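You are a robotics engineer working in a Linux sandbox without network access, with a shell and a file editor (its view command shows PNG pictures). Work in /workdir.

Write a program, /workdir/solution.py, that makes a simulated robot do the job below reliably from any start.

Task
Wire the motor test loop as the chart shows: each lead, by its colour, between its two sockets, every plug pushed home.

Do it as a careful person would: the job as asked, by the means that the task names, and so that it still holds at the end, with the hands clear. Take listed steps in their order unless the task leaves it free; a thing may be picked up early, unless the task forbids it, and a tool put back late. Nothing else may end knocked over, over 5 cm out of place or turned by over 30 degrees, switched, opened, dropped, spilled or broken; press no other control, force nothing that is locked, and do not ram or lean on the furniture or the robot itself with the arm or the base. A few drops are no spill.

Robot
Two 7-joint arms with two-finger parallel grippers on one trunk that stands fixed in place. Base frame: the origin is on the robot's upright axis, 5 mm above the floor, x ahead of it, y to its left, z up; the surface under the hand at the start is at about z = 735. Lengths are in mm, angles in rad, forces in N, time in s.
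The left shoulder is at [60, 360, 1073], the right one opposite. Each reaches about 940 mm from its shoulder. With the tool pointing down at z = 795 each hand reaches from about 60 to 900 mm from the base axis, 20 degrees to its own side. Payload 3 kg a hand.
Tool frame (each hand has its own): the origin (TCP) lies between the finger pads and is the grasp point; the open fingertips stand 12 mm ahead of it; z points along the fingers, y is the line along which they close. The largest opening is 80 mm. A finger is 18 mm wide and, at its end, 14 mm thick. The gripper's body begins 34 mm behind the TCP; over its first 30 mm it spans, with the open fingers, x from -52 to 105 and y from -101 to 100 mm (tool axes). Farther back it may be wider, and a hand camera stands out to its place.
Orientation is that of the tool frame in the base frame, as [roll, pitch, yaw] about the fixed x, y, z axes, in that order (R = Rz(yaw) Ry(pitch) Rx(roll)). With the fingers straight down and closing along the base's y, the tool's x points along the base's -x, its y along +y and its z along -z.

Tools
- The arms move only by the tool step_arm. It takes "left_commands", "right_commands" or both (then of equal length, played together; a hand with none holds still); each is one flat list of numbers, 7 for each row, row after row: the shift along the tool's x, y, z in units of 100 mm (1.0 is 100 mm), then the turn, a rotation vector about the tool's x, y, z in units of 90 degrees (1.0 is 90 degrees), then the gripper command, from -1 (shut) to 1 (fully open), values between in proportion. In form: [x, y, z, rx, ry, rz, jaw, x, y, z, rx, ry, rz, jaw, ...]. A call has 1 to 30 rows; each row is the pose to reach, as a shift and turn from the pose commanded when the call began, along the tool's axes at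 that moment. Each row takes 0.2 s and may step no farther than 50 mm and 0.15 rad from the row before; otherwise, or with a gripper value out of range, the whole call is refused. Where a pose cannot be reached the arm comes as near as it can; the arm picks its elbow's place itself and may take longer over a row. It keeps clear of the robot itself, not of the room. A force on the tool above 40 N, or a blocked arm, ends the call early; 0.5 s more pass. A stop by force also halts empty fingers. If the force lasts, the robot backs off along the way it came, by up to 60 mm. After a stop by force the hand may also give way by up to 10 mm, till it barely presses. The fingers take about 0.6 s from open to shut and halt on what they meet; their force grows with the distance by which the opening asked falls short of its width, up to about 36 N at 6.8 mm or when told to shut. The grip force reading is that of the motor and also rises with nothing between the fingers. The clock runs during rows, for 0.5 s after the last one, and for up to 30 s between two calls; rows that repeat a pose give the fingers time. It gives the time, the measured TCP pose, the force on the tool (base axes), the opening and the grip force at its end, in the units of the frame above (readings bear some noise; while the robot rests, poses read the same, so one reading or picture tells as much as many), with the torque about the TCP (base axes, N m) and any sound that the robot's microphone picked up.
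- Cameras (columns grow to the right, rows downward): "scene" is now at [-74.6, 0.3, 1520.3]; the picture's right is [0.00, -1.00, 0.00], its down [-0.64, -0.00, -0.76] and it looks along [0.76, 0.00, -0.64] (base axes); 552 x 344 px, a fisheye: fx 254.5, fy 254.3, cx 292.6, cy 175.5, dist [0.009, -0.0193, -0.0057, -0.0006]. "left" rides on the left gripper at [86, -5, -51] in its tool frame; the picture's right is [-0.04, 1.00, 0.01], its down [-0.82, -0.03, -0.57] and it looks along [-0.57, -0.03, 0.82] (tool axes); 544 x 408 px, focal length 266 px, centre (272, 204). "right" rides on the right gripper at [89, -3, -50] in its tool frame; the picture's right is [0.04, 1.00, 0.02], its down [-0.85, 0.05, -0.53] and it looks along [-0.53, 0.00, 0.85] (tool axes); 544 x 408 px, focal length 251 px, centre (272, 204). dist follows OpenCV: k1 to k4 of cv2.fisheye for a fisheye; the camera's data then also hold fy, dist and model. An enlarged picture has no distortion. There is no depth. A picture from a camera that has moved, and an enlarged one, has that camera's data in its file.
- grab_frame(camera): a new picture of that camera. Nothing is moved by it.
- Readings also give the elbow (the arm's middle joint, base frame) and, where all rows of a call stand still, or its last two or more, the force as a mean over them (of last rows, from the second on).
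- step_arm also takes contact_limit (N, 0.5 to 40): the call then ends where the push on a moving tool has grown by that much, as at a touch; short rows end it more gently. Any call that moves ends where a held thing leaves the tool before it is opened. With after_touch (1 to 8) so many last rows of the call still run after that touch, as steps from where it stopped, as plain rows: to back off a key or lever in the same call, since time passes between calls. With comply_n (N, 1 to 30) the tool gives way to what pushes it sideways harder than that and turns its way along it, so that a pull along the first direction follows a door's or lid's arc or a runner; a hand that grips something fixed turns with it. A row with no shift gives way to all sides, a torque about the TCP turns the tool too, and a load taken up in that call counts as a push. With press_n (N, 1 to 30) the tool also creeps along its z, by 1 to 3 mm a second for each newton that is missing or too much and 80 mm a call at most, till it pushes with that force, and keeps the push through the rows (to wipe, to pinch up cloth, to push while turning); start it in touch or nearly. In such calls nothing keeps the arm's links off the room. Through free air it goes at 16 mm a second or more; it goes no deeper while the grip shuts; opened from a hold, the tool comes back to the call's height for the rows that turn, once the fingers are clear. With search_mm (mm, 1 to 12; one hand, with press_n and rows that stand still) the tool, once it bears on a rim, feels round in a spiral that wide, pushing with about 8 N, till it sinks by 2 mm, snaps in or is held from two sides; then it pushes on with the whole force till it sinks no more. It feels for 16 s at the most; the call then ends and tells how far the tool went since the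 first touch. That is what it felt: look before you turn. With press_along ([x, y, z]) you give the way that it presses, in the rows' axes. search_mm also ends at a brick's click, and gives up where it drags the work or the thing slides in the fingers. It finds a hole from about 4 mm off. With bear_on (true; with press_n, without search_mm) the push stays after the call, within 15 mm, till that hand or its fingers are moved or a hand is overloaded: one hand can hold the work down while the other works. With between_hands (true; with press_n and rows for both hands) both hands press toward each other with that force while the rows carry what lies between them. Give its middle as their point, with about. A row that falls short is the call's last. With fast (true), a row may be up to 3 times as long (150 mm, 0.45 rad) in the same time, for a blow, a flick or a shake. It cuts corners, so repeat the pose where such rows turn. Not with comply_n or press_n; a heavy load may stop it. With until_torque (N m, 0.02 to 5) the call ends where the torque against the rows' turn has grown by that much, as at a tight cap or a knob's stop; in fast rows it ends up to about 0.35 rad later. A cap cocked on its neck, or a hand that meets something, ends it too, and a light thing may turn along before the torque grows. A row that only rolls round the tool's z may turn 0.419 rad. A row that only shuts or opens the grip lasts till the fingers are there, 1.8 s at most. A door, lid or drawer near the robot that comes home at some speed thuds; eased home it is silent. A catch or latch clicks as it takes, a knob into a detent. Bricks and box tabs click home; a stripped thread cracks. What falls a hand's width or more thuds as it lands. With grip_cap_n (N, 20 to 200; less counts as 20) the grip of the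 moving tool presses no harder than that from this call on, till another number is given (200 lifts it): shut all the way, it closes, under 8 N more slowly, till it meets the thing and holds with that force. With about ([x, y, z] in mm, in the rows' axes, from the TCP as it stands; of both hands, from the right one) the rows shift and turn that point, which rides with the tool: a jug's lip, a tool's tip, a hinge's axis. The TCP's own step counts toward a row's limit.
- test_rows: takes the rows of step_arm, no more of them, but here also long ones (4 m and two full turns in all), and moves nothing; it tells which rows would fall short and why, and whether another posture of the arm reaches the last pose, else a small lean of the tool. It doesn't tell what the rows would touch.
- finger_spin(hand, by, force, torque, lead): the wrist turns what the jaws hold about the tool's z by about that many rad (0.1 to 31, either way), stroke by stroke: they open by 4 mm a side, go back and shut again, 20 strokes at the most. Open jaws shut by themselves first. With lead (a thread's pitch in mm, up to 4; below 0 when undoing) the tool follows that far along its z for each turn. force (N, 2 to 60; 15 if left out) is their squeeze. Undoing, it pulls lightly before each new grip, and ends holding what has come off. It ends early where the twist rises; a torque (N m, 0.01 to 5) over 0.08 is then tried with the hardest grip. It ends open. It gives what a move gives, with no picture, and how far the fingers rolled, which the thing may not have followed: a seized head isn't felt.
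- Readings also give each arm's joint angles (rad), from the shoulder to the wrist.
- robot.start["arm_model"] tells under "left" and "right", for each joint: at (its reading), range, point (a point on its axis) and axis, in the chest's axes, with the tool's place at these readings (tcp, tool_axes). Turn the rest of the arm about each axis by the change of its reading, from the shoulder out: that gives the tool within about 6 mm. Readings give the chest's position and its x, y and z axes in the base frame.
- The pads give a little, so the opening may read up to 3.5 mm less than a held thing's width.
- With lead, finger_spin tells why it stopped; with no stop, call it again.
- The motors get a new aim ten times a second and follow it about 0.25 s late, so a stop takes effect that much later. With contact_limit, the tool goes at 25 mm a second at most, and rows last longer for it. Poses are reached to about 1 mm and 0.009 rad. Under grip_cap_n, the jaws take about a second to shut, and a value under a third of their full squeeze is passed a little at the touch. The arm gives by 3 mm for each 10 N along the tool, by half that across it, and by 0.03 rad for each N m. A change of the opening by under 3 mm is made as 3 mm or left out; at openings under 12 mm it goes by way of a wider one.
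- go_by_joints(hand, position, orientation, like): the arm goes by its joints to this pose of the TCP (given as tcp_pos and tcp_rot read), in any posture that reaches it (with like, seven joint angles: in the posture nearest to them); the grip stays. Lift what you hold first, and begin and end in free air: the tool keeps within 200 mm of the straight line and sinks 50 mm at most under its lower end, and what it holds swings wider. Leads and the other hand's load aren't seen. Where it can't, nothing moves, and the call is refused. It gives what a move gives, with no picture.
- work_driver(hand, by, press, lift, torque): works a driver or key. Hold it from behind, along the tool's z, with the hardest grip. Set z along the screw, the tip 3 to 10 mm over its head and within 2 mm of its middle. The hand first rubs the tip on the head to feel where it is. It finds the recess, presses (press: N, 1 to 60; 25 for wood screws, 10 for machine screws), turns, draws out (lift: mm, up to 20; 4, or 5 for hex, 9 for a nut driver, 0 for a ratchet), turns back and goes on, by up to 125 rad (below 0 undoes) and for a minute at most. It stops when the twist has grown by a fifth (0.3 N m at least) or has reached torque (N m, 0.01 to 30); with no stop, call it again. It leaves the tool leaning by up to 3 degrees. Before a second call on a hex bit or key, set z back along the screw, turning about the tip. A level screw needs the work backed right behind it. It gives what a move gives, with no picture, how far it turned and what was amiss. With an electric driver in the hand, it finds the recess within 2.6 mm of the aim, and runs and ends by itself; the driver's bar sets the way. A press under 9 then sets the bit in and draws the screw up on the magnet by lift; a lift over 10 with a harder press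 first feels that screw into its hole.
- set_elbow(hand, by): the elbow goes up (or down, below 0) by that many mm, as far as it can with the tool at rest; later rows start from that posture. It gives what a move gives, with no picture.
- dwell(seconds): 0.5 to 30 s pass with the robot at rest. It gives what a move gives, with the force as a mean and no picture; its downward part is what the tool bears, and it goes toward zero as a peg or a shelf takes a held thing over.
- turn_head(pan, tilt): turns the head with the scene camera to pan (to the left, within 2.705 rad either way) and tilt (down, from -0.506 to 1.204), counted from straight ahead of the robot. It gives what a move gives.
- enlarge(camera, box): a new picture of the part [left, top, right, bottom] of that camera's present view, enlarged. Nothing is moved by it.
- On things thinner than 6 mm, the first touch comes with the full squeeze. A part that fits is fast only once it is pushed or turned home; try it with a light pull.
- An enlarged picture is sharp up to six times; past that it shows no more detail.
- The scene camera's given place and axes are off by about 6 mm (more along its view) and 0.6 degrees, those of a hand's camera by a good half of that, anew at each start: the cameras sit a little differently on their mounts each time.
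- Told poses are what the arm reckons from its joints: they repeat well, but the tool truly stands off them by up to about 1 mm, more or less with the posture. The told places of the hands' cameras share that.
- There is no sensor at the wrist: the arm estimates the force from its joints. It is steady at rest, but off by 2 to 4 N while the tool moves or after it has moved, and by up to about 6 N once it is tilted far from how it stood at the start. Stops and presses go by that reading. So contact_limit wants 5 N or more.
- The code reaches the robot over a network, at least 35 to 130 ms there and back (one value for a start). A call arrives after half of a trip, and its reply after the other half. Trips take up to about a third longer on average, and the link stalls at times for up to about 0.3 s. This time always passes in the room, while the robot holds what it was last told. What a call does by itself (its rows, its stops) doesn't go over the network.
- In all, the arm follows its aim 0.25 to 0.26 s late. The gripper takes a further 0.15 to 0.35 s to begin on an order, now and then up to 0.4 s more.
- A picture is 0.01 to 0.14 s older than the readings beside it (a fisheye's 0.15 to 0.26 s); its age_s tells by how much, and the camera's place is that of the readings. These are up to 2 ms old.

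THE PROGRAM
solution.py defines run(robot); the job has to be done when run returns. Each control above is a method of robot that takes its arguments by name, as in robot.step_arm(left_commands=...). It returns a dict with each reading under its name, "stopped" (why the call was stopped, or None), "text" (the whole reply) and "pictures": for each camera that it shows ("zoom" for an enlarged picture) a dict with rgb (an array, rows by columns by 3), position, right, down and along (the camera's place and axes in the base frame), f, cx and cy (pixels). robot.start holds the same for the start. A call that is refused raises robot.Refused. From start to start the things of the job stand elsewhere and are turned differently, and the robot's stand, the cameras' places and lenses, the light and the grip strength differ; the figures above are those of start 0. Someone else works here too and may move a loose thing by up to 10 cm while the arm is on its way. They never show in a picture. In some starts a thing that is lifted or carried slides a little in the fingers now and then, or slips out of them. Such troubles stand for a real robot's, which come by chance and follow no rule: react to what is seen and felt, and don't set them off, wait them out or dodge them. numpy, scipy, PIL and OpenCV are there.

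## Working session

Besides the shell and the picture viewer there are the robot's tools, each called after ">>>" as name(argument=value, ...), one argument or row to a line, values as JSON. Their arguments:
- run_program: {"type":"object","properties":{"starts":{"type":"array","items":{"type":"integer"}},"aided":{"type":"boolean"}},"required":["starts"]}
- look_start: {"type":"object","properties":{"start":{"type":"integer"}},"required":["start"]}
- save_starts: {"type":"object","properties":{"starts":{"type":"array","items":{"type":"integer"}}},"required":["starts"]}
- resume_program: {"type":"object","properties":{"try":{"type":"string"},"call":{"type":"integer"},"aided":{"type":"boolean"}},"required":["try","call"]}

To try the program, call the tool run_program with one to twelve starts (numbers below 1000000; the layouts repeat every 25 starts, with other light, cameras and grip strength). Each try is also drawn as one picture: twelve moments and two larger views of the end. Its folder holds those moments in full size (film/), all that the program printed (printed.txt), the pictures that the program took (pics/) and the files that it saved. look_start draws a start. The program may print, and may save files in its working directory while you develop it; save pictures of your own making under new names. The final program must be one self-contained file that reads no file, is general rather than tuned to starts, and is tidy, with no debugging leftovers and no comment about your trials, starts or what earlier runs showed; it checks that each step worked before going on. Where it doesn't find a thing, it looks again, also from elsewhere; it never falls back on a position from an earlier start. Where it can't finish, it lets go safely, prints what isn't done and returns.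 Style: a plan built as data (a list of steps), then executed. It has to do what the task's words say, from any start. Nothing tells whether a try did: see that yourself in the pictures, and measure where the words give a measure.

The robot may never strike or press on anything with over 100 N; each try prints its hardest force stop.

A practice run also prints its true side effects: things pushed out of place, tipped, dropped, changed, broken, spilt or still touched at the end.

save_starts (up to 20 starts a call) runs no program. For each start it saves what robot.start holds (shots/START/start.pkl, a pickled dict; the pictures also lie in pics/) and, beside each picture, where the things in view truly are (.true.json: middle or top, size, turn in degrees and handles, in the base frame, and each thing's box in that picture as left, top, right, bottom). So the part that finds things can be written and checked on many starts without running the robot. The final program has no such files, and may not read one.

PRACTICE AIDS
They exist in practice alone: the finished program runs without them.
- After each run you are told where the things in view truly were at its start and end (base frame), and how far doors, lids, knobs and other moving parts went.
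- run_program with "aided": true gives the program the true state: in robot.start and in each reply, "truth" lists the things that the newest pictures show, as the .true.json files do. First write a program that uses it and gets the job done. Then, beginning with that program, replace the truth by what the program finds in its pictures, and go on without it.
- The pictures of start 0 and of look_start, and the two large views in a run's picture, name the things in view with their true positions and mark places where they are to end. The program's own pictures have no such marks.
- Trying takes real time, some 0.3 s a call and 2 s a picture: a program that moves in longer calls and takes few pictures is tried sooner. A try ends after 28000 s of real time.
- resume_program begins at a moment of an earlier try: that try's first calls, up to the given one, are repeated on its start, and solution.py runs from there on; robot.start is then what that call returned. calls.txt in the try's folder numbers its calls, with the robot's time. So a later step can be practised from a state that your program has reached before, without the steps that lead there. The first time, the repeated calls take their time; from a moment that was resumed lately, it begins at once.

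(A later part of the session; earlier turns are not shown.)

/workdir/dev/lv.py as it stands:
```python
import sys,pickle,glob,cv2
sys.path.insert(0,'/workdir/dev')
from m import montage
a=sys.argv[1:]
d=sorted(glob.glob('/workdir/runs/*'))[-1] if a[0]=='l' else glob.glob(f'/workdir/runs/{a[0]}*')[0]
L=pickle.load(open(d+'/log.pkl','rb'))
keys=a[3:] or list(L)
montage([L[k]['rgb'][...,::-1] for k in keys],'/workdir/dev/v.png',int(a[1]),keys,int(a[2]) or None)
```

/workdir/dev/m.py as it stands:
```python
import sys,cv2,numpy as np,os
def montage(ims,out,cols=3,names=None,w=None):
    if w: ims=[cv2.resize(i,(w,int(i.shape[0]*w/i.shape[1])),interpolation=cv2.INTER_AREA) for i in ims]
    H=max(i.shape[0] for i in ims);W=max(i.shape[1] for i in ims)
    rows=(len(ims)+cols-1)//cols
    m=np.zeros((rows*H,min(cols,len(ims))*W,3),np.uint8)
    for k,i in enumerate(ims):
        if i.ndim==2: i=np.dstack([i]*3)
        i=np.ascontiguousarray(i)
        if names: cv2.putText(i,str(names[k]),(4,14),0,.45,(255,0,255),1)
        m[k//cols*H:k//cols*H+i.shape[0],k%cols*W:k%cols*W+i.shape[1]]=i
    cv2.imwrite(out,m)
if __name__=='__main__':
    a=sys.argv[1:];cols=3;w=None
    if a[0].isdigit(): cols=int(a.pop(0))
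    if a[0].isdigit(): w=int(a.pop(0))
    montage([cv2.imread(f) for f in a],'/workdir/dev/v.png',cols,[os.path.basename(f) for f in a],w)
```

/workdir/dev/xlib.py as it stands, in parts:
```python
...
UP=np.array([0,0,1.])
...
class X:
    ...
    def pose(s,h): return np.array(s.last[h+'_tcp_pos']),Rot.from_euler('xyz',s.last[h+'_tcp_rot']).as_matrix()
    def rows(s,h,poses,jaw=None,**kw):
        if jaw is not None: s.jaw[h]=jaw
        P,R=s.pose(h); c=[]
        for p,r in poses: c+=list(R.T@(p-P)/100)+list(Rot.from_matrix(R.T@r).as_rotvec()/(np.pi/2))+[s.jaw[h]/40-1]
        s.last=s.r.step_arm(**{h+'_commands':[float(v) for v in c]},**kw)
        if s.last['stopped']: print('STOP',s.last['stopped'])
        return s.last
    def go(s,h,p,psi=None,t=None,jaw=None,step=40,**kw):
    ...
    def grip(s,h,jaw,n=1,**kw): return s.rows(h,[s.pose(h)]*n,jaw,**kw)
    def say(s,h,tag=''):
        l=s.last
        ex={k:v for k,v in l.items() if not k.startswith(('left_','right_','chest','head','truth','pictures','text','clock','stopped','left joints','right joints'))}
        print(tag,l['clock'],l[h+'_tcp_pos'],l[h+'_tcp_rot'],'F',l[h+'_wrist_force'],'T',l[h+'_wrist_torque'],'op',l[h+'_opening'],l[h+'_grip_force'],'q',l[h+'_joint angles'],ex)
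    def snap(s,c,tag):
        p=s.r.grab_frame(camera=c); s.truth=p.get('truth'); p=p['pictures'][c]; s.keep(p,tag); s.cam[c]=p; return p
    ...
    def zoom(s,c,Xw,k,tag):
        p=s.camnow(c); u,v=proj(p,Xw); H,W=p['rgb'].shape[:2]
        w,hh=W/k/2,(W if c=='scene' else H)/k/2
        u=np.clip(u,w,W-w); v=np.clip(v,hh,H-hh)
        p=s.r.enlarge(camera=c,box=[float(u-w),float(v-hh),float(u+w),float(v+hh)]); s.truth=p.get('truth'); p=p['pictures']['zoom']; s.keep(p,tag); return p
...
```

```bash
cd /workdir; d=$(ls -d runs/* | tail -1); head -22 $d/printed.txt; python3 dev/lv.py l 4 480
```

```text
 6.5 [600.2, 199.9, 949.7] [-3.135, 0.002, 0.0] F [0.4, 0.0, 0.1] T [0.08, -0.06, 0.16] op 20.0 0.1 q [0.208, 0.202, 0.084, 2.143, -0.033, 0.803, -2.829] {}
 10.0 [599.8, -149.8, 1020.7] [-3.142, 0.874, -1.571] F [-0.3, -0.3, 0.3] T [0.08, -0.02, -0.13] op 79.9 0.2 q [0.239, 0.14, -0.073, 2.143, 1.091, 1.035, -2.086] {}
 13.5 [600.2, 200.1, 949.6] [3.138, 0.005, 1.571] F [1.4, -0.2, 0.0] T [0.0, 0.47, -0.13] op 20.0 0.1 q [0.325, 0.197, -0.038, 2.152, 0.016, 0.787, -1.295] {}
8.215192556381226
 17.2 [500.0, -400.0, 999.9] [3.136, 0.004, 3.138] F [0.0, 1.0, -0.5] T [-0.07, 0.04, -0.04] op 79.9 0.1 q [-0.192, -0.223, 0.099, 2.519, 0.037, 0.843, -0.115] {}
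short left [610. 430. 775.] [609.1 430.6 776.2] 0.007
STOP stopped in row 17 (left hand): the force on the tool changed by as much as was asked; the commanded pose now lies on the row's line, as far along as the tool got
short left [610. 430. 735.] [609.9 430.  747.6] 0.006
touch 0 23.2 [609.9, 430.0, 747.6] [3.138, -0.003, 1.567] F [0.9, -0.4, 0.3] T [-0.03, 0.1, 0.14] op 24.0 0.1 q [-0.017, 0.621, -0.093, 2.154, 0.143, 0.368, -1.801] {}
STOP stopped in row 16 (left hand): the force on the tool changed by as much as was asked; the commanded pose now lies on the row's line, as far along as the tool got
short left [610. 430. 735.] [610.  430.3 749.4] 0.008
touch 15 28.9 [610.0, 430.3, 749.4] [-3.14, -0.267, 1.576] F [0.7, 0.0, 0.6] T [-0.01, 0.11, 0.22] op 24.0 0.2 q [0.297, 0.66, -0.367, 2.159, -0.129, 0.361, -1.442] {}
short left [610. 430. 775.] [610.7 431.1 776.1] 0.005
STOP stopped in row 16 (left hand): the force on the tool changed by as much as was asked; the commanded pose now lies on the row's line, as far along as the tool got
short left [610. 430. 735.] [610.  429.5 750.6] 0.004
touch 30 34.5 [610.0, 429.5, 750.6] [-3.14, -0.52, 1.57] F [2.8, -0.1, -1.1] T [-0.07, 0.32, 0.22] op 24.0 0.1 q [0.56, 0.75, -0.579, 2.135, -0.332, 0.424, -1.161] {}
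STOP stopped in row 15 (left hand): the force on the tool changed by as much as was asked; the commanded pose now lies on the row's line, as far along as the tool got
short left [610. 430. 735.] [610.4 429.8 750.5] 0.002
touch 40 40.0 [610.4, 429.8, 750.5] [3.14, -0.696, 1.572] F [1.2, 1.0, -0.1] T [-0.17, 0.38, 0.1] op 24.0 0.1 q [0.698, 0.834, -0.677, 2.1, -0.431, 0.501, -1.004] {}
STOP stopped in row 15 (left hand): the force on the tool changed by as much as was asked; the commanded pose now lies on the row's line, as far along as the tool got
short left [610. 430. 735.] [610.2 429.8 750.1] 0.003
touch 50 45.9 [610.2, 429.8, 750.1] [3.141, -0.876, 1.571] F [2.7, 0.3, 0.3] T [-0.06, 0.32, 0.22] op 24.0 0.0 q [0.801, 0.929, -0.735, 2.053, -0.499, 0.609, -0.883] {}
```

View /workdir/dev/v.png

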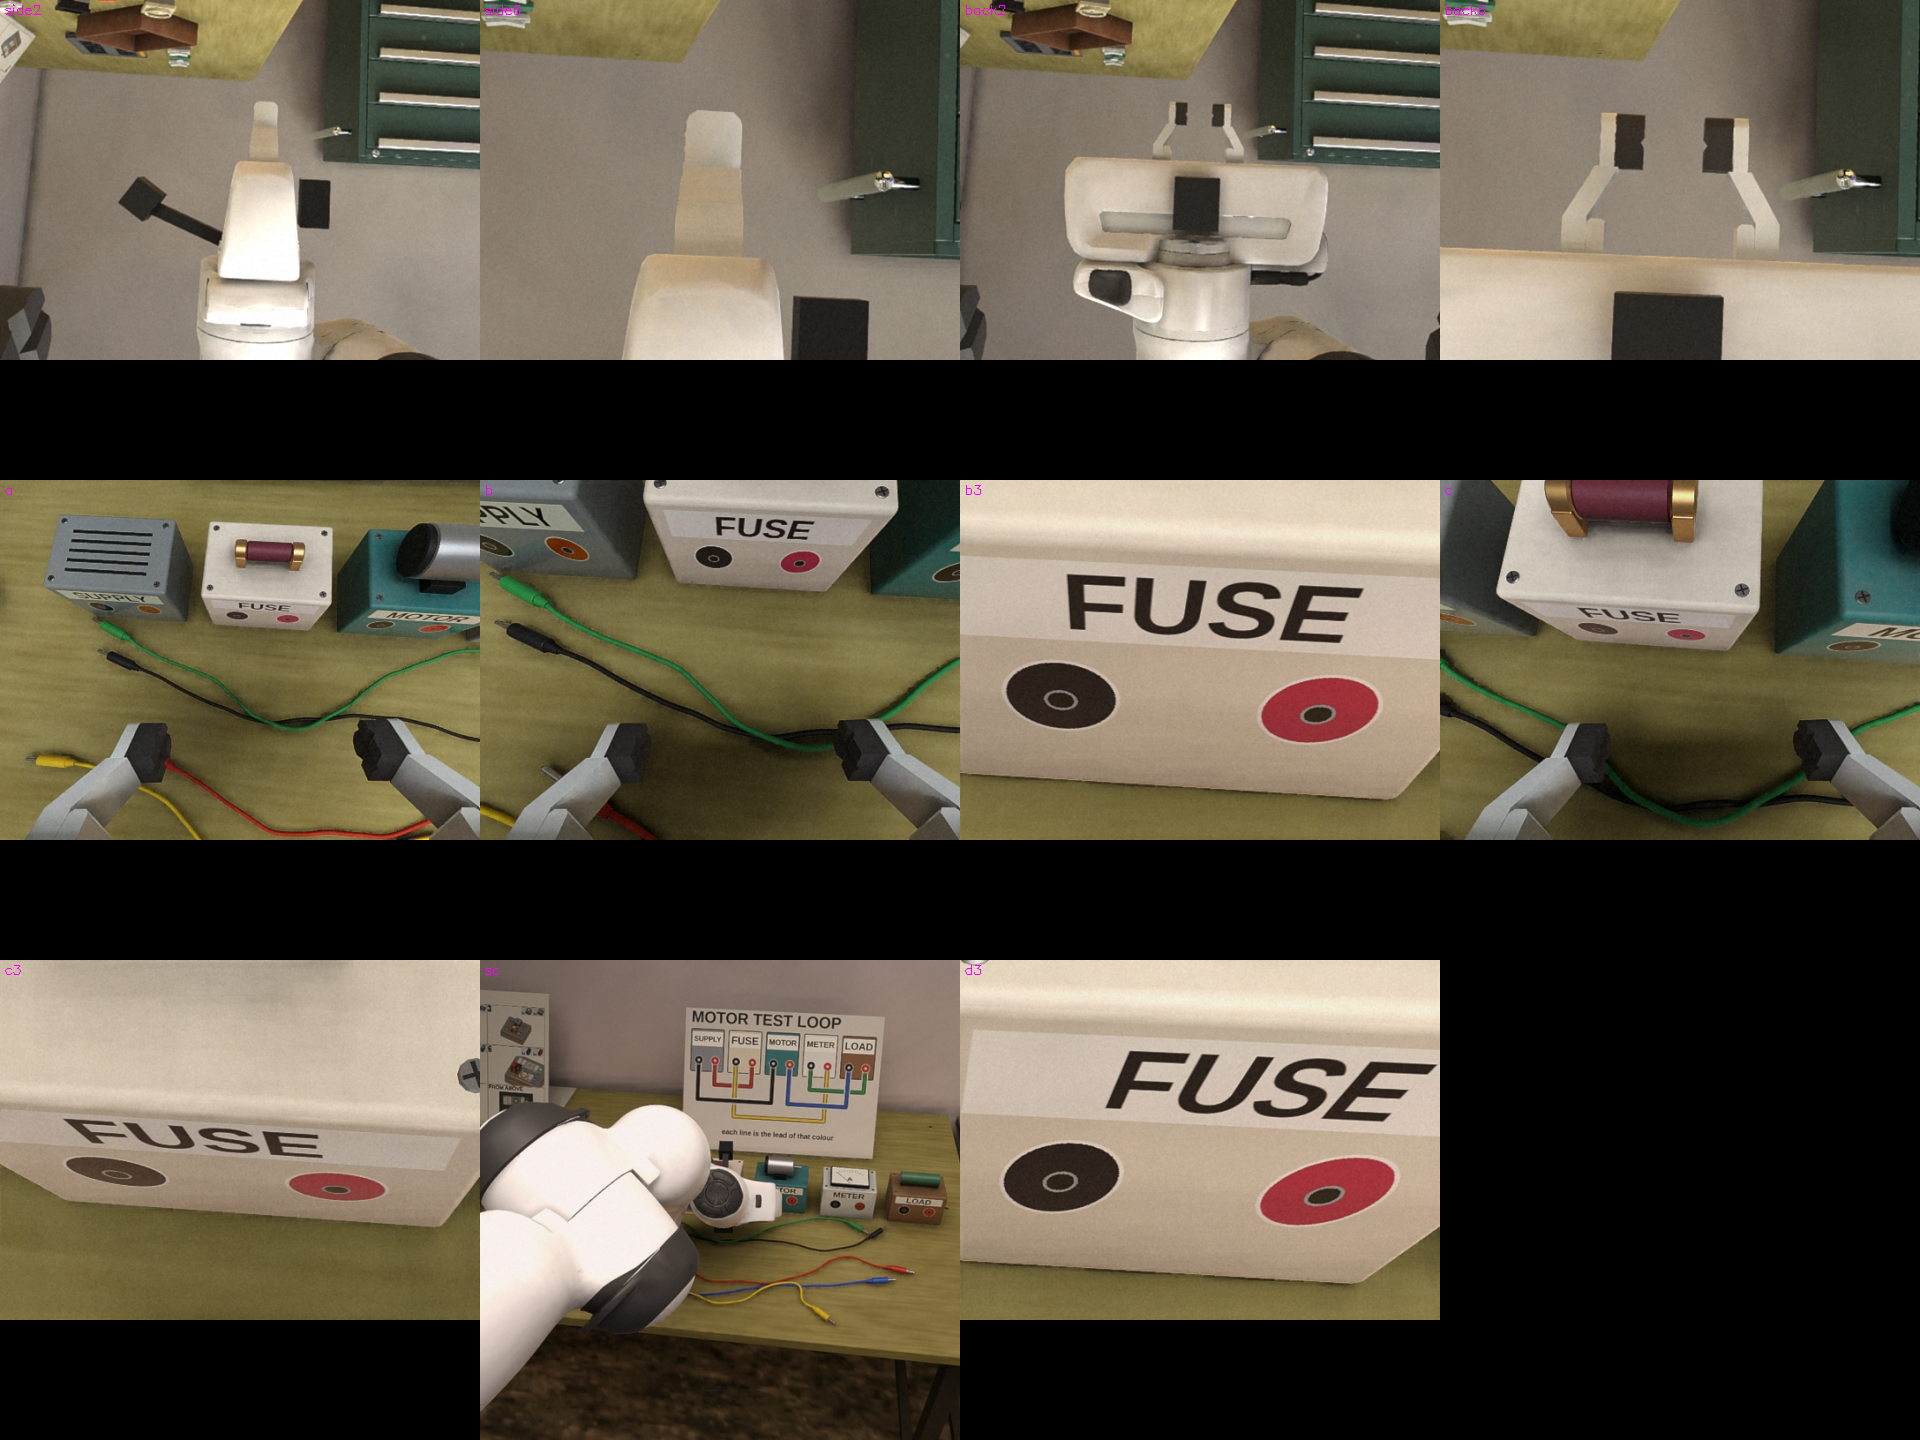

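```bash
cd /workdir && cat > dev/t1.py <<'E'
import sys;sys.path.insert(0,'dev')
from xlib import *
np.set_printoptions(precision=1,suppress=True)
L=pickle.load(open('runs/006_start0/log.pkl','rb'))
def ray(p,u,v):
    d=p['along']+p['right']*(u-p['cx'])/p['f']+p['down']*(v-p['cy'])/p['f']; return p['position'],d/np.linalg.norm(d)
def tri(obs):
    A=0;b=0;rs=[]
    for k,u,v in obs:
        o,d=ray(L[k],(u%480)*544/480,(v%480)*544/480);M=np.eye(3)-np.outer(d,d);A=A+M;b=b+M@o;rs.append((o,M))
    X=np.linalg.solve(A,b);return X,[round(float(np.linalg.norm(M@(X-o))),2) for o,M in rs]
print('blk',tri([('b3',1061,700),('c3',117,1174),('d3',1060,1182),('a',237,616)]))
print('red',tri([('b3',1320,715),('c3',337,1190),('d3',1325,1196),('a',288,619)]))
print('screwL',tri([('b',660,483),('c',1512,577),('a',211,591)]))
print('screwR',tri([('b',882,491),('c',1742,590),('a',322,596)]))
print('fusecap',tri([('c',1690,513),('a',301,563)]))
# gripper side
p=L['side2'];P,R=p['poses']['left']
for n,u,v in [('tip',265,101),('body0',236,162),('body0b',292,163),('body1',231,178),('body2',220,275),('cam1',141,176),('cam2',118,202),('cam3',166,192),('cam4',144,221),('stalk',222,232),('blk',330,180),('flange',199,275)]:
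    o,d=ray(p,u*544/480,v*544/480);o=R.T@(o-P);d=R.T@d
    y={'body0':1,'body0b':1,'body1':1,'body2':1}.get(n,0)*100*np.sign(o[1])
    print(n,o+d*(y-o[1])/d[1])
E
python3 dev/t1.py
```

```text
blk (array([803.2, 111.1, 770.1]), [0.26, 0.18, 0.7, 1.09])
red (array([798.1,  64.3, 770.3]), [0.42, 0.24, 0.55, 1.17])
screwL (array([811.8, 130.1, 808.2]), [0.3, 0.98, 1.25])
screwR (array([803.3,  44.2, 808.3]), [0.26, 0.87, 1.11])
fusecap (array([823.7,  62. , 821.5]), [0.92, 0.92])
tip [ 3.6  0.  14.9]
body0 [ 19.3 100.  -35.5]
body0b [-15.3 100.  -34.5]
body1 [ 21.8 100.  -45.4]
body2 [  25.1  100.  -103. ]
cam1 [ 98.8   0.  -49.7]
cam2 [115.2   0.  -70.7]
cam3 [ 78.1   0.  -61.2]
cam4 [ 93.6   0.  -84.3]
stalk [ 32.1   0.  -89.8]
blk [-51.1   0.  -45.7]
flange [  47.9    0.  -122.9]
```

```bash
cd /workdir && cat > dev/e2.py <<'E'
def exp(x,robot):
    D=np.radians; h='left'; t=D(30)
    t0=time.time()
    x.go('right',[620,-200,900],-0.5*np.pi+0.4,D(-25))
    c=np.array([668,297,741.]); psi=D(87); d=np.array([np.cos(psi),np.sin(psi),0])
    g=c-d*7
    x.go(h,[610,400,900],psi,t)
    x.go(h,[610,400,800],psi,t)
    P,R=x.pose(h)
    x.zoom(h,P+R@[5,46,3],5,'fR'); x.zoom(h,P+R@[5,-46,3],5,'fL')
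    x.grip(h,24); x.zoom(h,P+R@[5,0,3],3,'f24')
    x.go(h,[g[0],g[1],785],psi,t)
    x.zoom(h,c,2,'pre')
    x.go(h,[g[0],g[1],758]);x.go(h,[g[0],g[1],751.5],step=2); x.say(h,'down')
    x.grip(h,0); x.say(h,'shut')
    x.zoom(h,c,3,'shut')
    x.go(h,[g[0],g[1],820]); x.say(h,'up')
    P,R=x.pose(h); x.zoom(h,P+R@[3,0,12],2.5,'held')
    psi=D(-6.2); d=np.array([np.cos(psi),np.sin(psi),0]); S=np.array([803.2,111.1,770.1])
    x.go(h,S-d*100+UP*50,psi); x.say(h,'front')
    x.go(h,S-d*100+UP*10.5,psi); x.say(h,'front')
    x.snap(h,'front')
    P,R=x.pose(h); x.zoom(h,P+R@[3,0,12],2.5,'held2')
    x.go(h,S-d*42+UP*10.5,psi); x.say(h,'near')
    x.zoom('right',S-d*20,6,'side')
    x.snap(h,'near')
    x.go(h,S-d*22+UP*10.5,step=1,contact_limit=5); x.say(h,'touch')
    x.zoom('right',S-d*20,6,'side2')
    P,R=x.pose(h)
    x.rows(h,[(P,R)]*3,press_n=20,search_mm=5,press_along=[float(v) for v in R.T@d]); x.say(h,'search')
    x.zoom('right',S-d*20,6,'side3')
    print(time.time()-t0)
E
cat dev/xlib.py dev/e2.py > solution.py
```

```text
(no output)
```

>>> run_program(
  starts=[0],
  aided=true,
)

```text
start 0: the program ran to its end; ended at 29 s after 26 calls; force stops 0; side effects: tl yellow lead a is still touched; picture: runs/007_start0/film.png
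truly, at the start (base frame, mm): red test lead middle [628.0, -26.0, 738.0]; red plug middle [672.0, 196.0, 741.0], turned -31.0 degrees; red plug middle [633.0, -252.0, 741.0], turned 165.0 degrees; yellow test lead middle [595.0, 81.0, 739.0]; yellow plug middle [668.0, 297.0, 741.0], turned -3.0 degrees; yellow plug middle [531.0, -109.0, 741.0], turned 136.0 degrees; green test lead middle [740.0, 32.0, 739.0]; green plug middle [799.0, 247.0, 741.0], turned 150.0 degrees; green plug middle [739.0, -190.0, 741.0], turned 137.0 degrees; blue test lead middle [584.0, 27.0, 738.0]; blue plug middle [560.0, 270.0, 741.0], turned 7.0 degrees; blue plug middle [608.0, -215.0, 741.0], turned 13.0 degrees; black test lead middle [706.0, 5.0, 738.0]; black plug middle [766.0, 237.0, 741.0], turned -15.0 degrees; black plug middle [727.0, -225.0, 741.0], turned -140.0 degrees; orange fuse link middle [705.0, 452.0, 749.0], turned -154.0 degrees
truly, at the end (base frame, mm): red test lead middle [628.0, -26.0, 738.0]; red plug middle [672.0, 196.0, 741.0], turned -31.0 degrees; red plug middle [633.0, -252.0, 741.0], turned 165.0 degrees; yellow test lead middle [614.0, 53.0, 745.0]; yellow plug middle [789.0, 113.0, 769.0], turned 123.0 degrees; yellow plug middle [527.0, -117.0, 741.0], turned 143.0 degrees; green test lead middle [740.0, 32.0, 739.0]; green plug middle [799.0, 247.0, 741.0], turned 150.0 degrees; green plug middle [739.0, -190.0, 741.0], turned 137.0 degrees; blue test lead middle [584.0, 27.0, 738.0]; blue plug middle [560.0, 270.0, 741.0], turned 11.0 degrees; blue plug middle [608.0, -215.0, 741.0], turned 9.0 degrees; black test lead middle [706.0, 5.0, 738.0]; black plug middle [766.0, 237.0, 741.0], turned -15.0 degrees; black plug middle [727.0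, -225.0, 741.0], turned -140.0 degrees; wiring chart middle [1067.0, -44.0, 868.0], turned -94.0 degrees
down 13.6 [668.0, 290.0, 751.8] [3.133, -0.525, 1.525] F [2.2, 0.7, 0.3] T [-0.31, 0.57, 0.07] op 24.0 0.1 q [0.244, 0.77, -0.033, 1.813, -0.73, 0.796, -0.815] {}
shut 14.8 [667.9, 290.1, 751.8] [3.133, -0.525, 1.525] F [2.2, 0.7, 0.4] T [-0.31, 0.56, 0.07] op 9.2 35.8 q [0.244, 0.77, -0.033, 1.813, -0.731, 0.796, -0.815] {}
up 15.8 [667.5, 290.3, 819.5] [-3.133, -0.524, 1.513] F [1.8, 0.7, -0.6] T [-0.21, 0.24, -0.13] op 9.2 36.2 q [0.227, 0.623, -0.003, 1.862, -0.684, 0.887, -0.899] {}
short left [703.7849036  121.89993557 820.1       ] [704.4 122.5 821.5] 0.005
front 19.1 [704.4, 122.5, 821.5] [-3.14, -0.526, -0.105] F [0.2, 0.3, -0.8] T [-0.06, 0.21, -0.07] op 9.2 35.3 q [0.127, 0.703, 0.154, 1.859, -1.218, 0.169, -1.857] {}
front 20.1 [703.2, 121.4, 779.5] [-3.14, -0.525, -0.113] F [-0.4, 0.0, 0.1] T [-0.03, -0.02, 0.2] op 9.2 36.4 q [0.192, 0.798, 0.072, 1.792, -1.323, 0.113, -1.735] {}
near 21.1 [761.9, 115.2, 781.3] [3.134, -0.525, -0.101] F [0.2, 0.2, -0.9] T [-0.21, 0.05, -0.11] op 9.2 36.1 q [0.086, 0.925, 0.216, 1.597, -1.126, 0.222, -2.012] {}
STOP stopped in row 14 (left hand): the force on the tool changed by as much as was asked; the commanded pose now lies on the row's line, as far along as the tool got
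short left [781.32867879 113.47598583 780.6       ] [773.4 114.7 779.5] 0.006
touch 24.6 [773.4, 114.7, 779.5] [-3.138, -0.522, -0.115] F [0.6, -0.2, -3.8] T [-0.3, 0.37, 0.01] op 9.2 36.5 q [0.072, 0.956, 0.241, 1.55, -1.098, 0.25, -2.072] {}
STOP stopped in row 3 (left hand): it sank and bears again, or is held from two sides; the commanded pose is now the measured one
search 28.6 [782.8, 113.4, 779.6] [-3.136, -0.501, -0.107] F [-0.1, -0.7, -1.7] T [-0.19, 0.22, 0.01] op 9.2 36.4 q [0.051, 0.986, 0.283, 1.503, -1.045, 0.302, -2.142] {'the left tool went since the first touch': [6.5, -0.9, 0.1], 'heard': 'snap'}
41.26467752456665
```

```bash
cd /workdir; d=$(ls -d runs/* | tail -1); python3 dev/lv.py l 4 480; tail -12 $d/calls.txt
```

```text
15 15.8 s enlarge
16 19.1 s step_arm
17 20.1 s step_arm
18 20.1 s grab_frame
19 20.2 s enlarge
20 21.1 s step_arm
21 21.2 s enlarge
22 21.3 s grab_frame
23 24.6 s step_arm
24 24.7 s enlarge
25 28.6 s step_arm
26 28.7 s enlarge
```

View /workdir/dev/v.png

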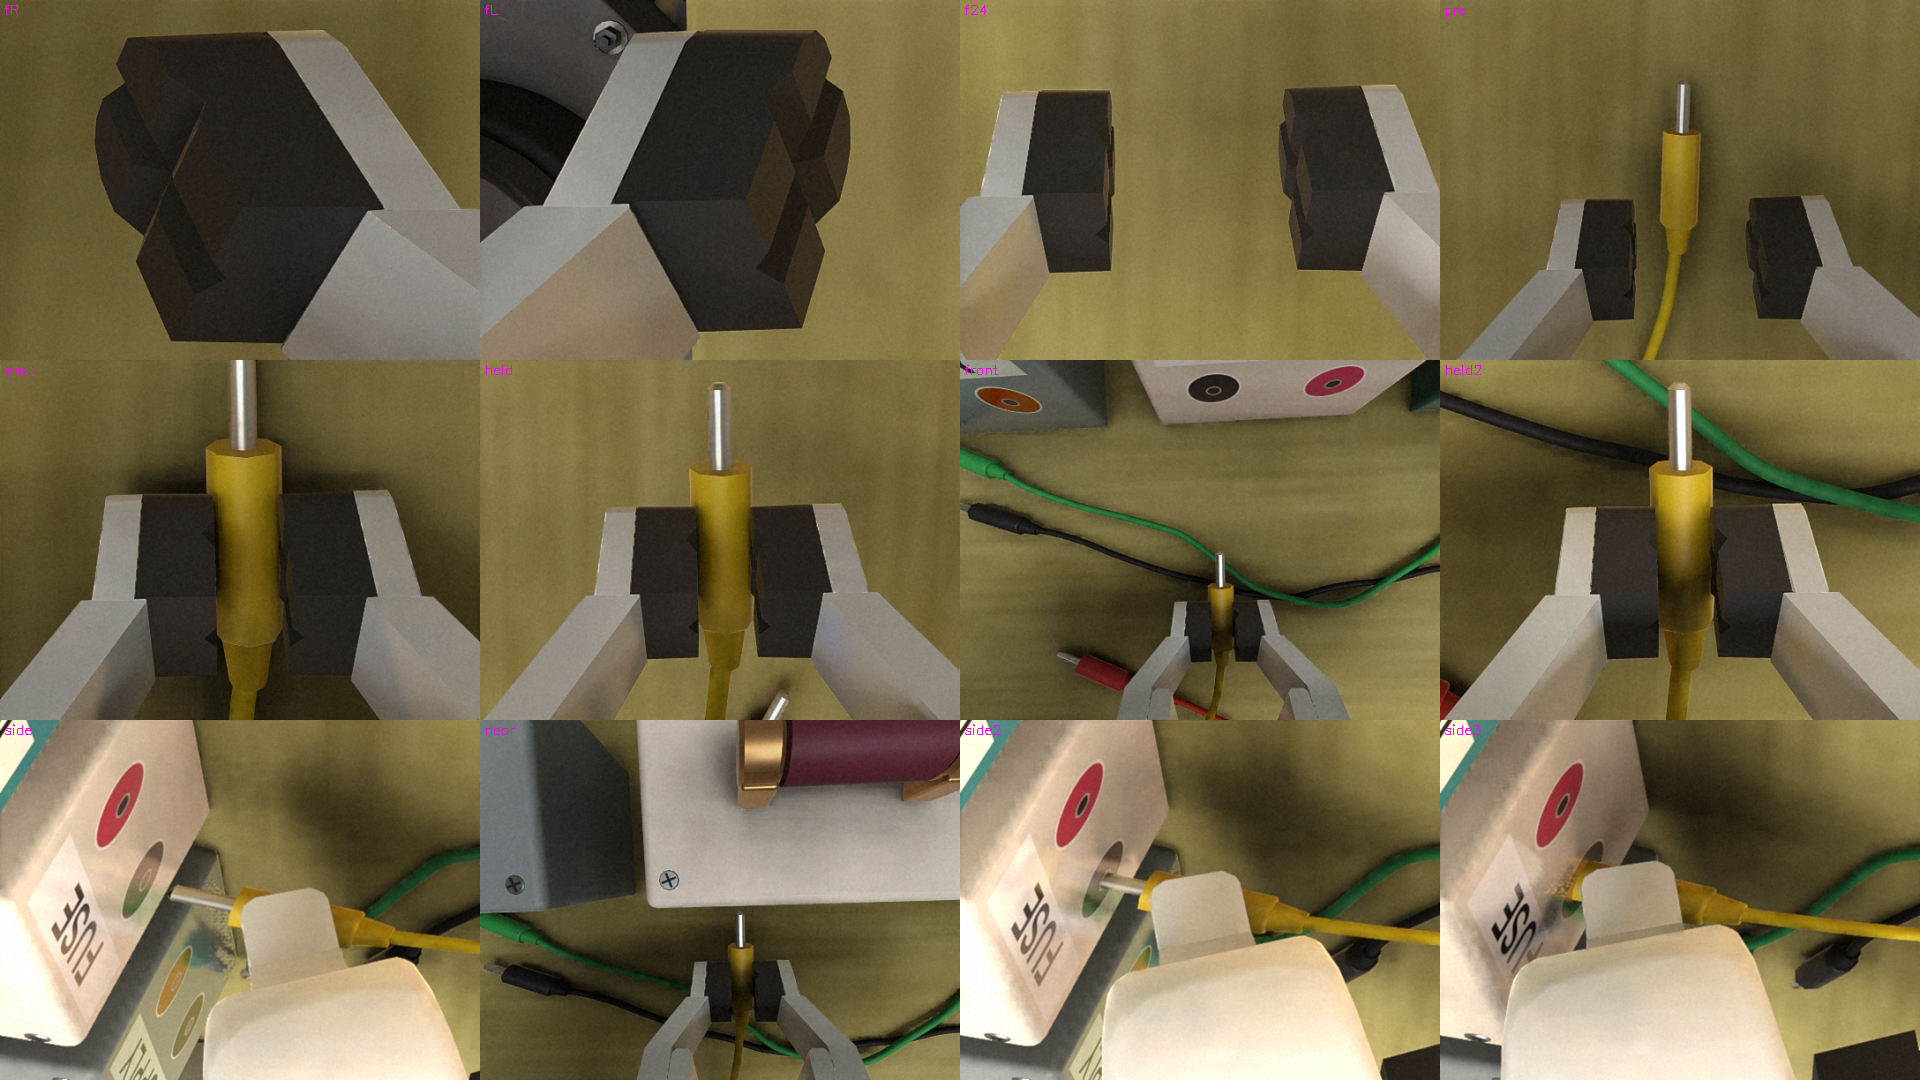

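```bash
cd /workdir && cat > dev/e3.py <<'E'
def exp(x,robot):
    D=np.radians; h='left'; t=D(30)
    psi=D(-6.2); d=np.array([np.cos(psi),np.sin(psi),0]); S=np.array([803.2,111.1,770.1])
    x.psi[h]=psi; x.t[h]=t; x.jaw[h]=0; x.psi['right']=-0.5*np.pi+0.4; x.t['right']=D(-25)
    def rel(v,n,jaw=0,**kw):
        P,R=x.pose(h); x.rows(h,[(P+np.array(v)*(i+1)/n,R) for i in range(n)],jaw,**kw); l=x.last
        print(np.round(v,1),l[h+'_tcp_pos'],l[h+'_tcp_rot'],l[h+'_wrist_force'],l[h+'_opening'],l.get('heard'),[o['centre'] for o in l['truth'] if o['name']=='yellow plug'][:1])
    x.snap('scene','s0')
    for i in range(8): rel(d*1.5,2)
    x.zoom('right',S-d*20,8,'pushed')
    x.snap('scene','s0')
    rel(-d*6,3)
    rel(0*d,1,24)
    rel(-d*60+UP*30,5,24)
    x.zoom('right',S-d*20,8,'free')
    x.go(h,S-d*110+UP*20); x.zoom(h,S-d*20,2.5,'own')
    x.zoom('scene',S-d*20,6,'sc')
    print([o['centre'] for o in x.truth if o['name']=='yellow plug'])
E
cat dev/xlib.py dev/e3.py > solution.py
```

```text
(no output)
```

>>> resume_program(
  try="runs/007_start0",
  call=26,
  aided=true,
)

```text
start 0: the program ran to its end; ended at 42 s after 20 calls; force stops 0; side effects: none; picture: runs/008_start0/film.png
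truly, at the start (base frame, mm): red test lead middle [628.0, -26.0, 738.0]; red plug middle [672.0, 196.0, 741.0], turned -31.0 degrees; red plug middle [633.0, -252.0, 741.0], turned 165.0 degrees; yellow test lead middle [595.0, 81.0, 739.0]; yellow plug middle [668.0, 297.0, 741.0], turned -3.0 degrees; yellow plug middle [531.0, -109.0, 741.0], turned 136.0 degrees; green test lead middle [740.0, 32.0, 739.0]; green plug middle [799.0, 247.0, 741.0], turned 150.0 degrees; green plug middle [739.0, -190.0, 741.0], turned 137.0 degrees; blue test lead middle [584.0, 27.0, 738.0]; blue plug middle [560.0, 270.0, 741.0], turned 7.0 degrees; blue plug middle [608.0, -215.0, 741.0], turned 13.0 degrees; black test lead middle [706.0, 5.0, 738.0]; black plug middle [766.0, 237.0, 741.0], turned -15.0 degrees; black plug middle [727.0, -225.0, 741.0], turned -140.0 degrees; orange fuse link middle [705.0, 452.0, 749.0], turned -154.0 degrees
truly, at the end (base frame, mm): red test lead middle [628.0, -26.0, 738.0]; red plug middle [672.0, 196.0, 741.0], turned -31.0 degrees; red plug middle [633.0, -252.0, 741.0], turned 165.0 degrees; yellow test lead middle [614.0, 53.0, 745.0]; yellow plug middle [789.0, 113.0, 768.0], turned 46.0 degrees; yellow plug middle [527.0, -117.0, 741.0], turned 143.0 degrees; green test lead middle [740.0, 32.0, 739.0]; green plug middle [799.0, 247.0, 741.0], turned 150.0 degrees; green plug middle [739.0, -190.0, 741.0], turned 137.0 degrees; blue test lead middle [584.0, 27.0, 738.0]; blue plug middle [560.0, 270.0, 741.0], turned 12.0 degrees; blue plug middle [608.0, -215.0, 741.0], turned 9.0 degrees; black test lead middle [706.0, 5.0, 738.0]; black plug middle [766.0, 237.0, 741.0], turned -15.0 degrees; black plug middle [727.0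, -225.0, 741.0], turned -140.0 degrees; white switch module middle [836.0, 392.0, 753.0], turned -88.0 degrees
[ 1.5 -0.2  0. ] [782.9, 113.5, 779.7] [-3.136, -0.499, -0.108] [-7.2, 1.0, 0.5] 9.2 None [[789.0, 113.0, 769.0]]
[ 1.5 -0.2  0. ] [783.0, 113.5, 779.7] [-3.134, -0.497, -0.108] [-10.6, 1.8, 1.6] 9.2 None [[789.0, 113.0, 769.0]]
[ 1.5 -0.2  0. ] [783.1, 113.4, 779.5] [-3.133, -0.494, -0.106] [-16.9, 4.5, 2.7] 9.2 None [[789.0, 113.0, 768.0]]
[ 1.5 -0.2  0. ] [783.1, 113.4, 779.5] [-3.132, -0.492, -0.106] [-20.5, 5.4, 4.0] 9.2 None [[789.0, 113.0, 768.0]]
[ 1.5 -0.2  0. ] [783.2, 113.4, 779.5] [-3.133, -0.489, -0.106] [-23.2, 5.8, 4.4] 9.2 None [[789.0, 113.0, 768.0]]
[ 1.5 -0.2  0. ] [783.9, 113.4, 779.2] [-3.131, -0.485, -0.106] [-27.6, 6.9, 5.3] 9.2 None [[789.0, 113.0, 768.0]]
[ 1.5 -0.2  0. ] [784.8, 113.1, 779.1] [-3.131, -0.485, -0.106] [-28.0, 7.4, 5.5] 9.2 None [[789.0, 113.0, 768.0]]
[ 1.5 -0.2  0. ] [785.8, 113.1, 778.9] [-3.133, -0.485, -0.106] [-29.5, 7.9, 5.2] 9.2 None [[789.0, 113.0, 768.0]]
[-6.   0.6 -0. ] [785.8, 113.1, 778.8] [-3.135, -0.49, -0.108] [-12.2, 2.5, 1.0] 9.2 None [[789.0, 113.0, 768.0]]
[ 0. -0.  0.] [785.8, 113.1, 779.0] [-3.135, -0.49, -0.108] [-0.5, 0.5, 1.1] 24.0 None [[789.0, 113.0, 768.0]]
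[-59.6   6.5  30. ] [728.5, 119.6, 808.6] [-3.133, -0.501, -0.108] [0.0, -0.1, -0.3] 24.3 None [[789.0, 113.0, 768.0]]
[[789.0, 113.0, 768.0], [527.0, -117.0, 741.0]]
```

```bash
cd /workdir; d=$(ls -d runs/* | tail -1); python3 dev/lv.py l 3 544 pushed free own
```

```text
(no output)
```

View /workdir/dev/v.png

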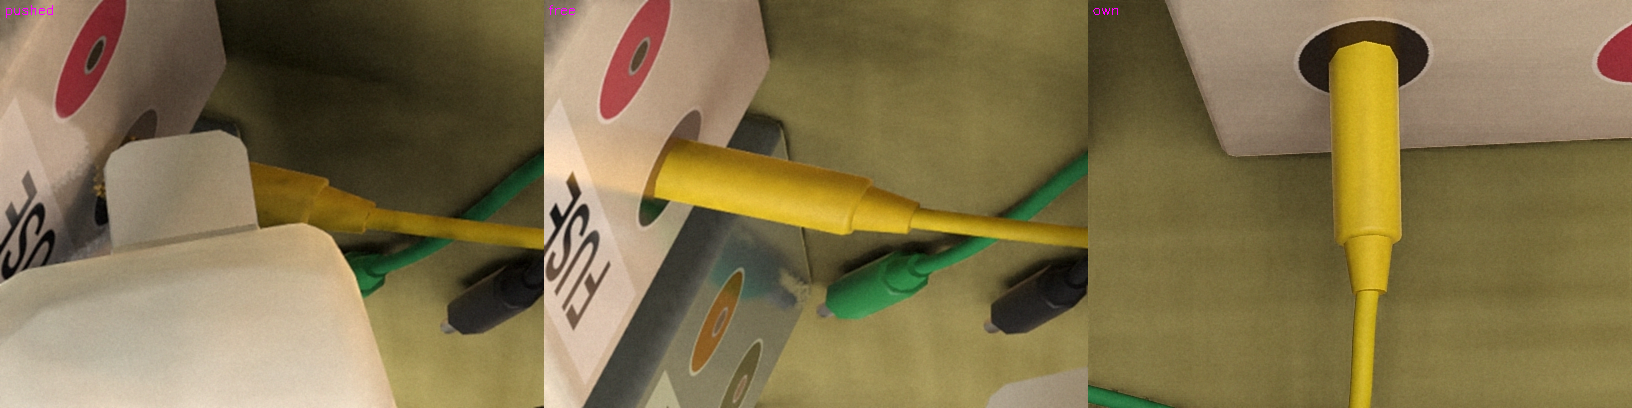

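```bash
cd /workdir && cat > dev/e4.py <<'E'
def exp(x,robot):
    D=np.radians; t=D(30)
    T=robot.start['truth']
    x.go('left',[520,450,1080],np.pi/2,0,jaw=40)
    x.go('right',[520,-450,1080],-np.pi/2,0,jaw=40)
    x.log['q']={h:x.last[h+'_joint angles'] for h in('left','right')}
    x.last=robot.turn_head(pan=0.04,tilt=0.66)
    x.snap('scene','full'); T=x.truth
    x.zoom('scene',[800,40,790],2.4,'wide')
    for i,y in enumerate((-290,40,370)): x.zoom('scene',[660,y,745],5.2,'t%d'%i)
    x.zoom('scene',[1060,60,880],3.5,'chart')
    for h,s in(('left',1),('right',-1)):
        P,R=x.pose(h); x.zoom(h,P+R@[5,0,3],2.2,'fin_'+h)
        k=0
        for col in (('yellow','black','red') if s>0 else ('yellow','green','blue')):
            pl=[o for o in T if o['name']==col+' plug']; ld=[o for o in T if o['name']==col+' test lead']
            if not pl or not ld: continue
            c=np.array(max(pl,key=lambda o:s*o['centre'][1])['centre'])
            e=min(np.array(ld[0]['corners']),key=lambda e:np.linalg.norm(e-c)); psi=np.arctan2(c[1]-e[1],c[0]-e[0])
            psi=s*np.clip((s*psi+np.pi/2)%(2*np.pi)-np.pi/2,0,2.2)
            d=np.array([np.cos(psi),np.sin(psi),0])
            near=col in('black','green')
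            try:
                x.go(h,c-d*25+UP*120,psi,t,jaw=40)
                if not near: x.go(h,c-d*25+UP*70)
            except robot.Refused: break
            x.zoom(h,c,2,'p_%s_%s'%(h,col))
            if col=='yellow':
                P,R=x.pose(h); x.zoom(h,P+R@[5,0,3],2.2,'fin2_'+h)
            if not near: x.go(h,c-d*25+UP*120)
        x.last=robot.go_by_joints(hand=h,position=[520,s*450,1080],orientation=[np.pi,0,s*np.pi/2],like=x.log['q'][h])
E
cat dev/xlib.py dev/e4.py > solution.py
```

```text
(no output)
```

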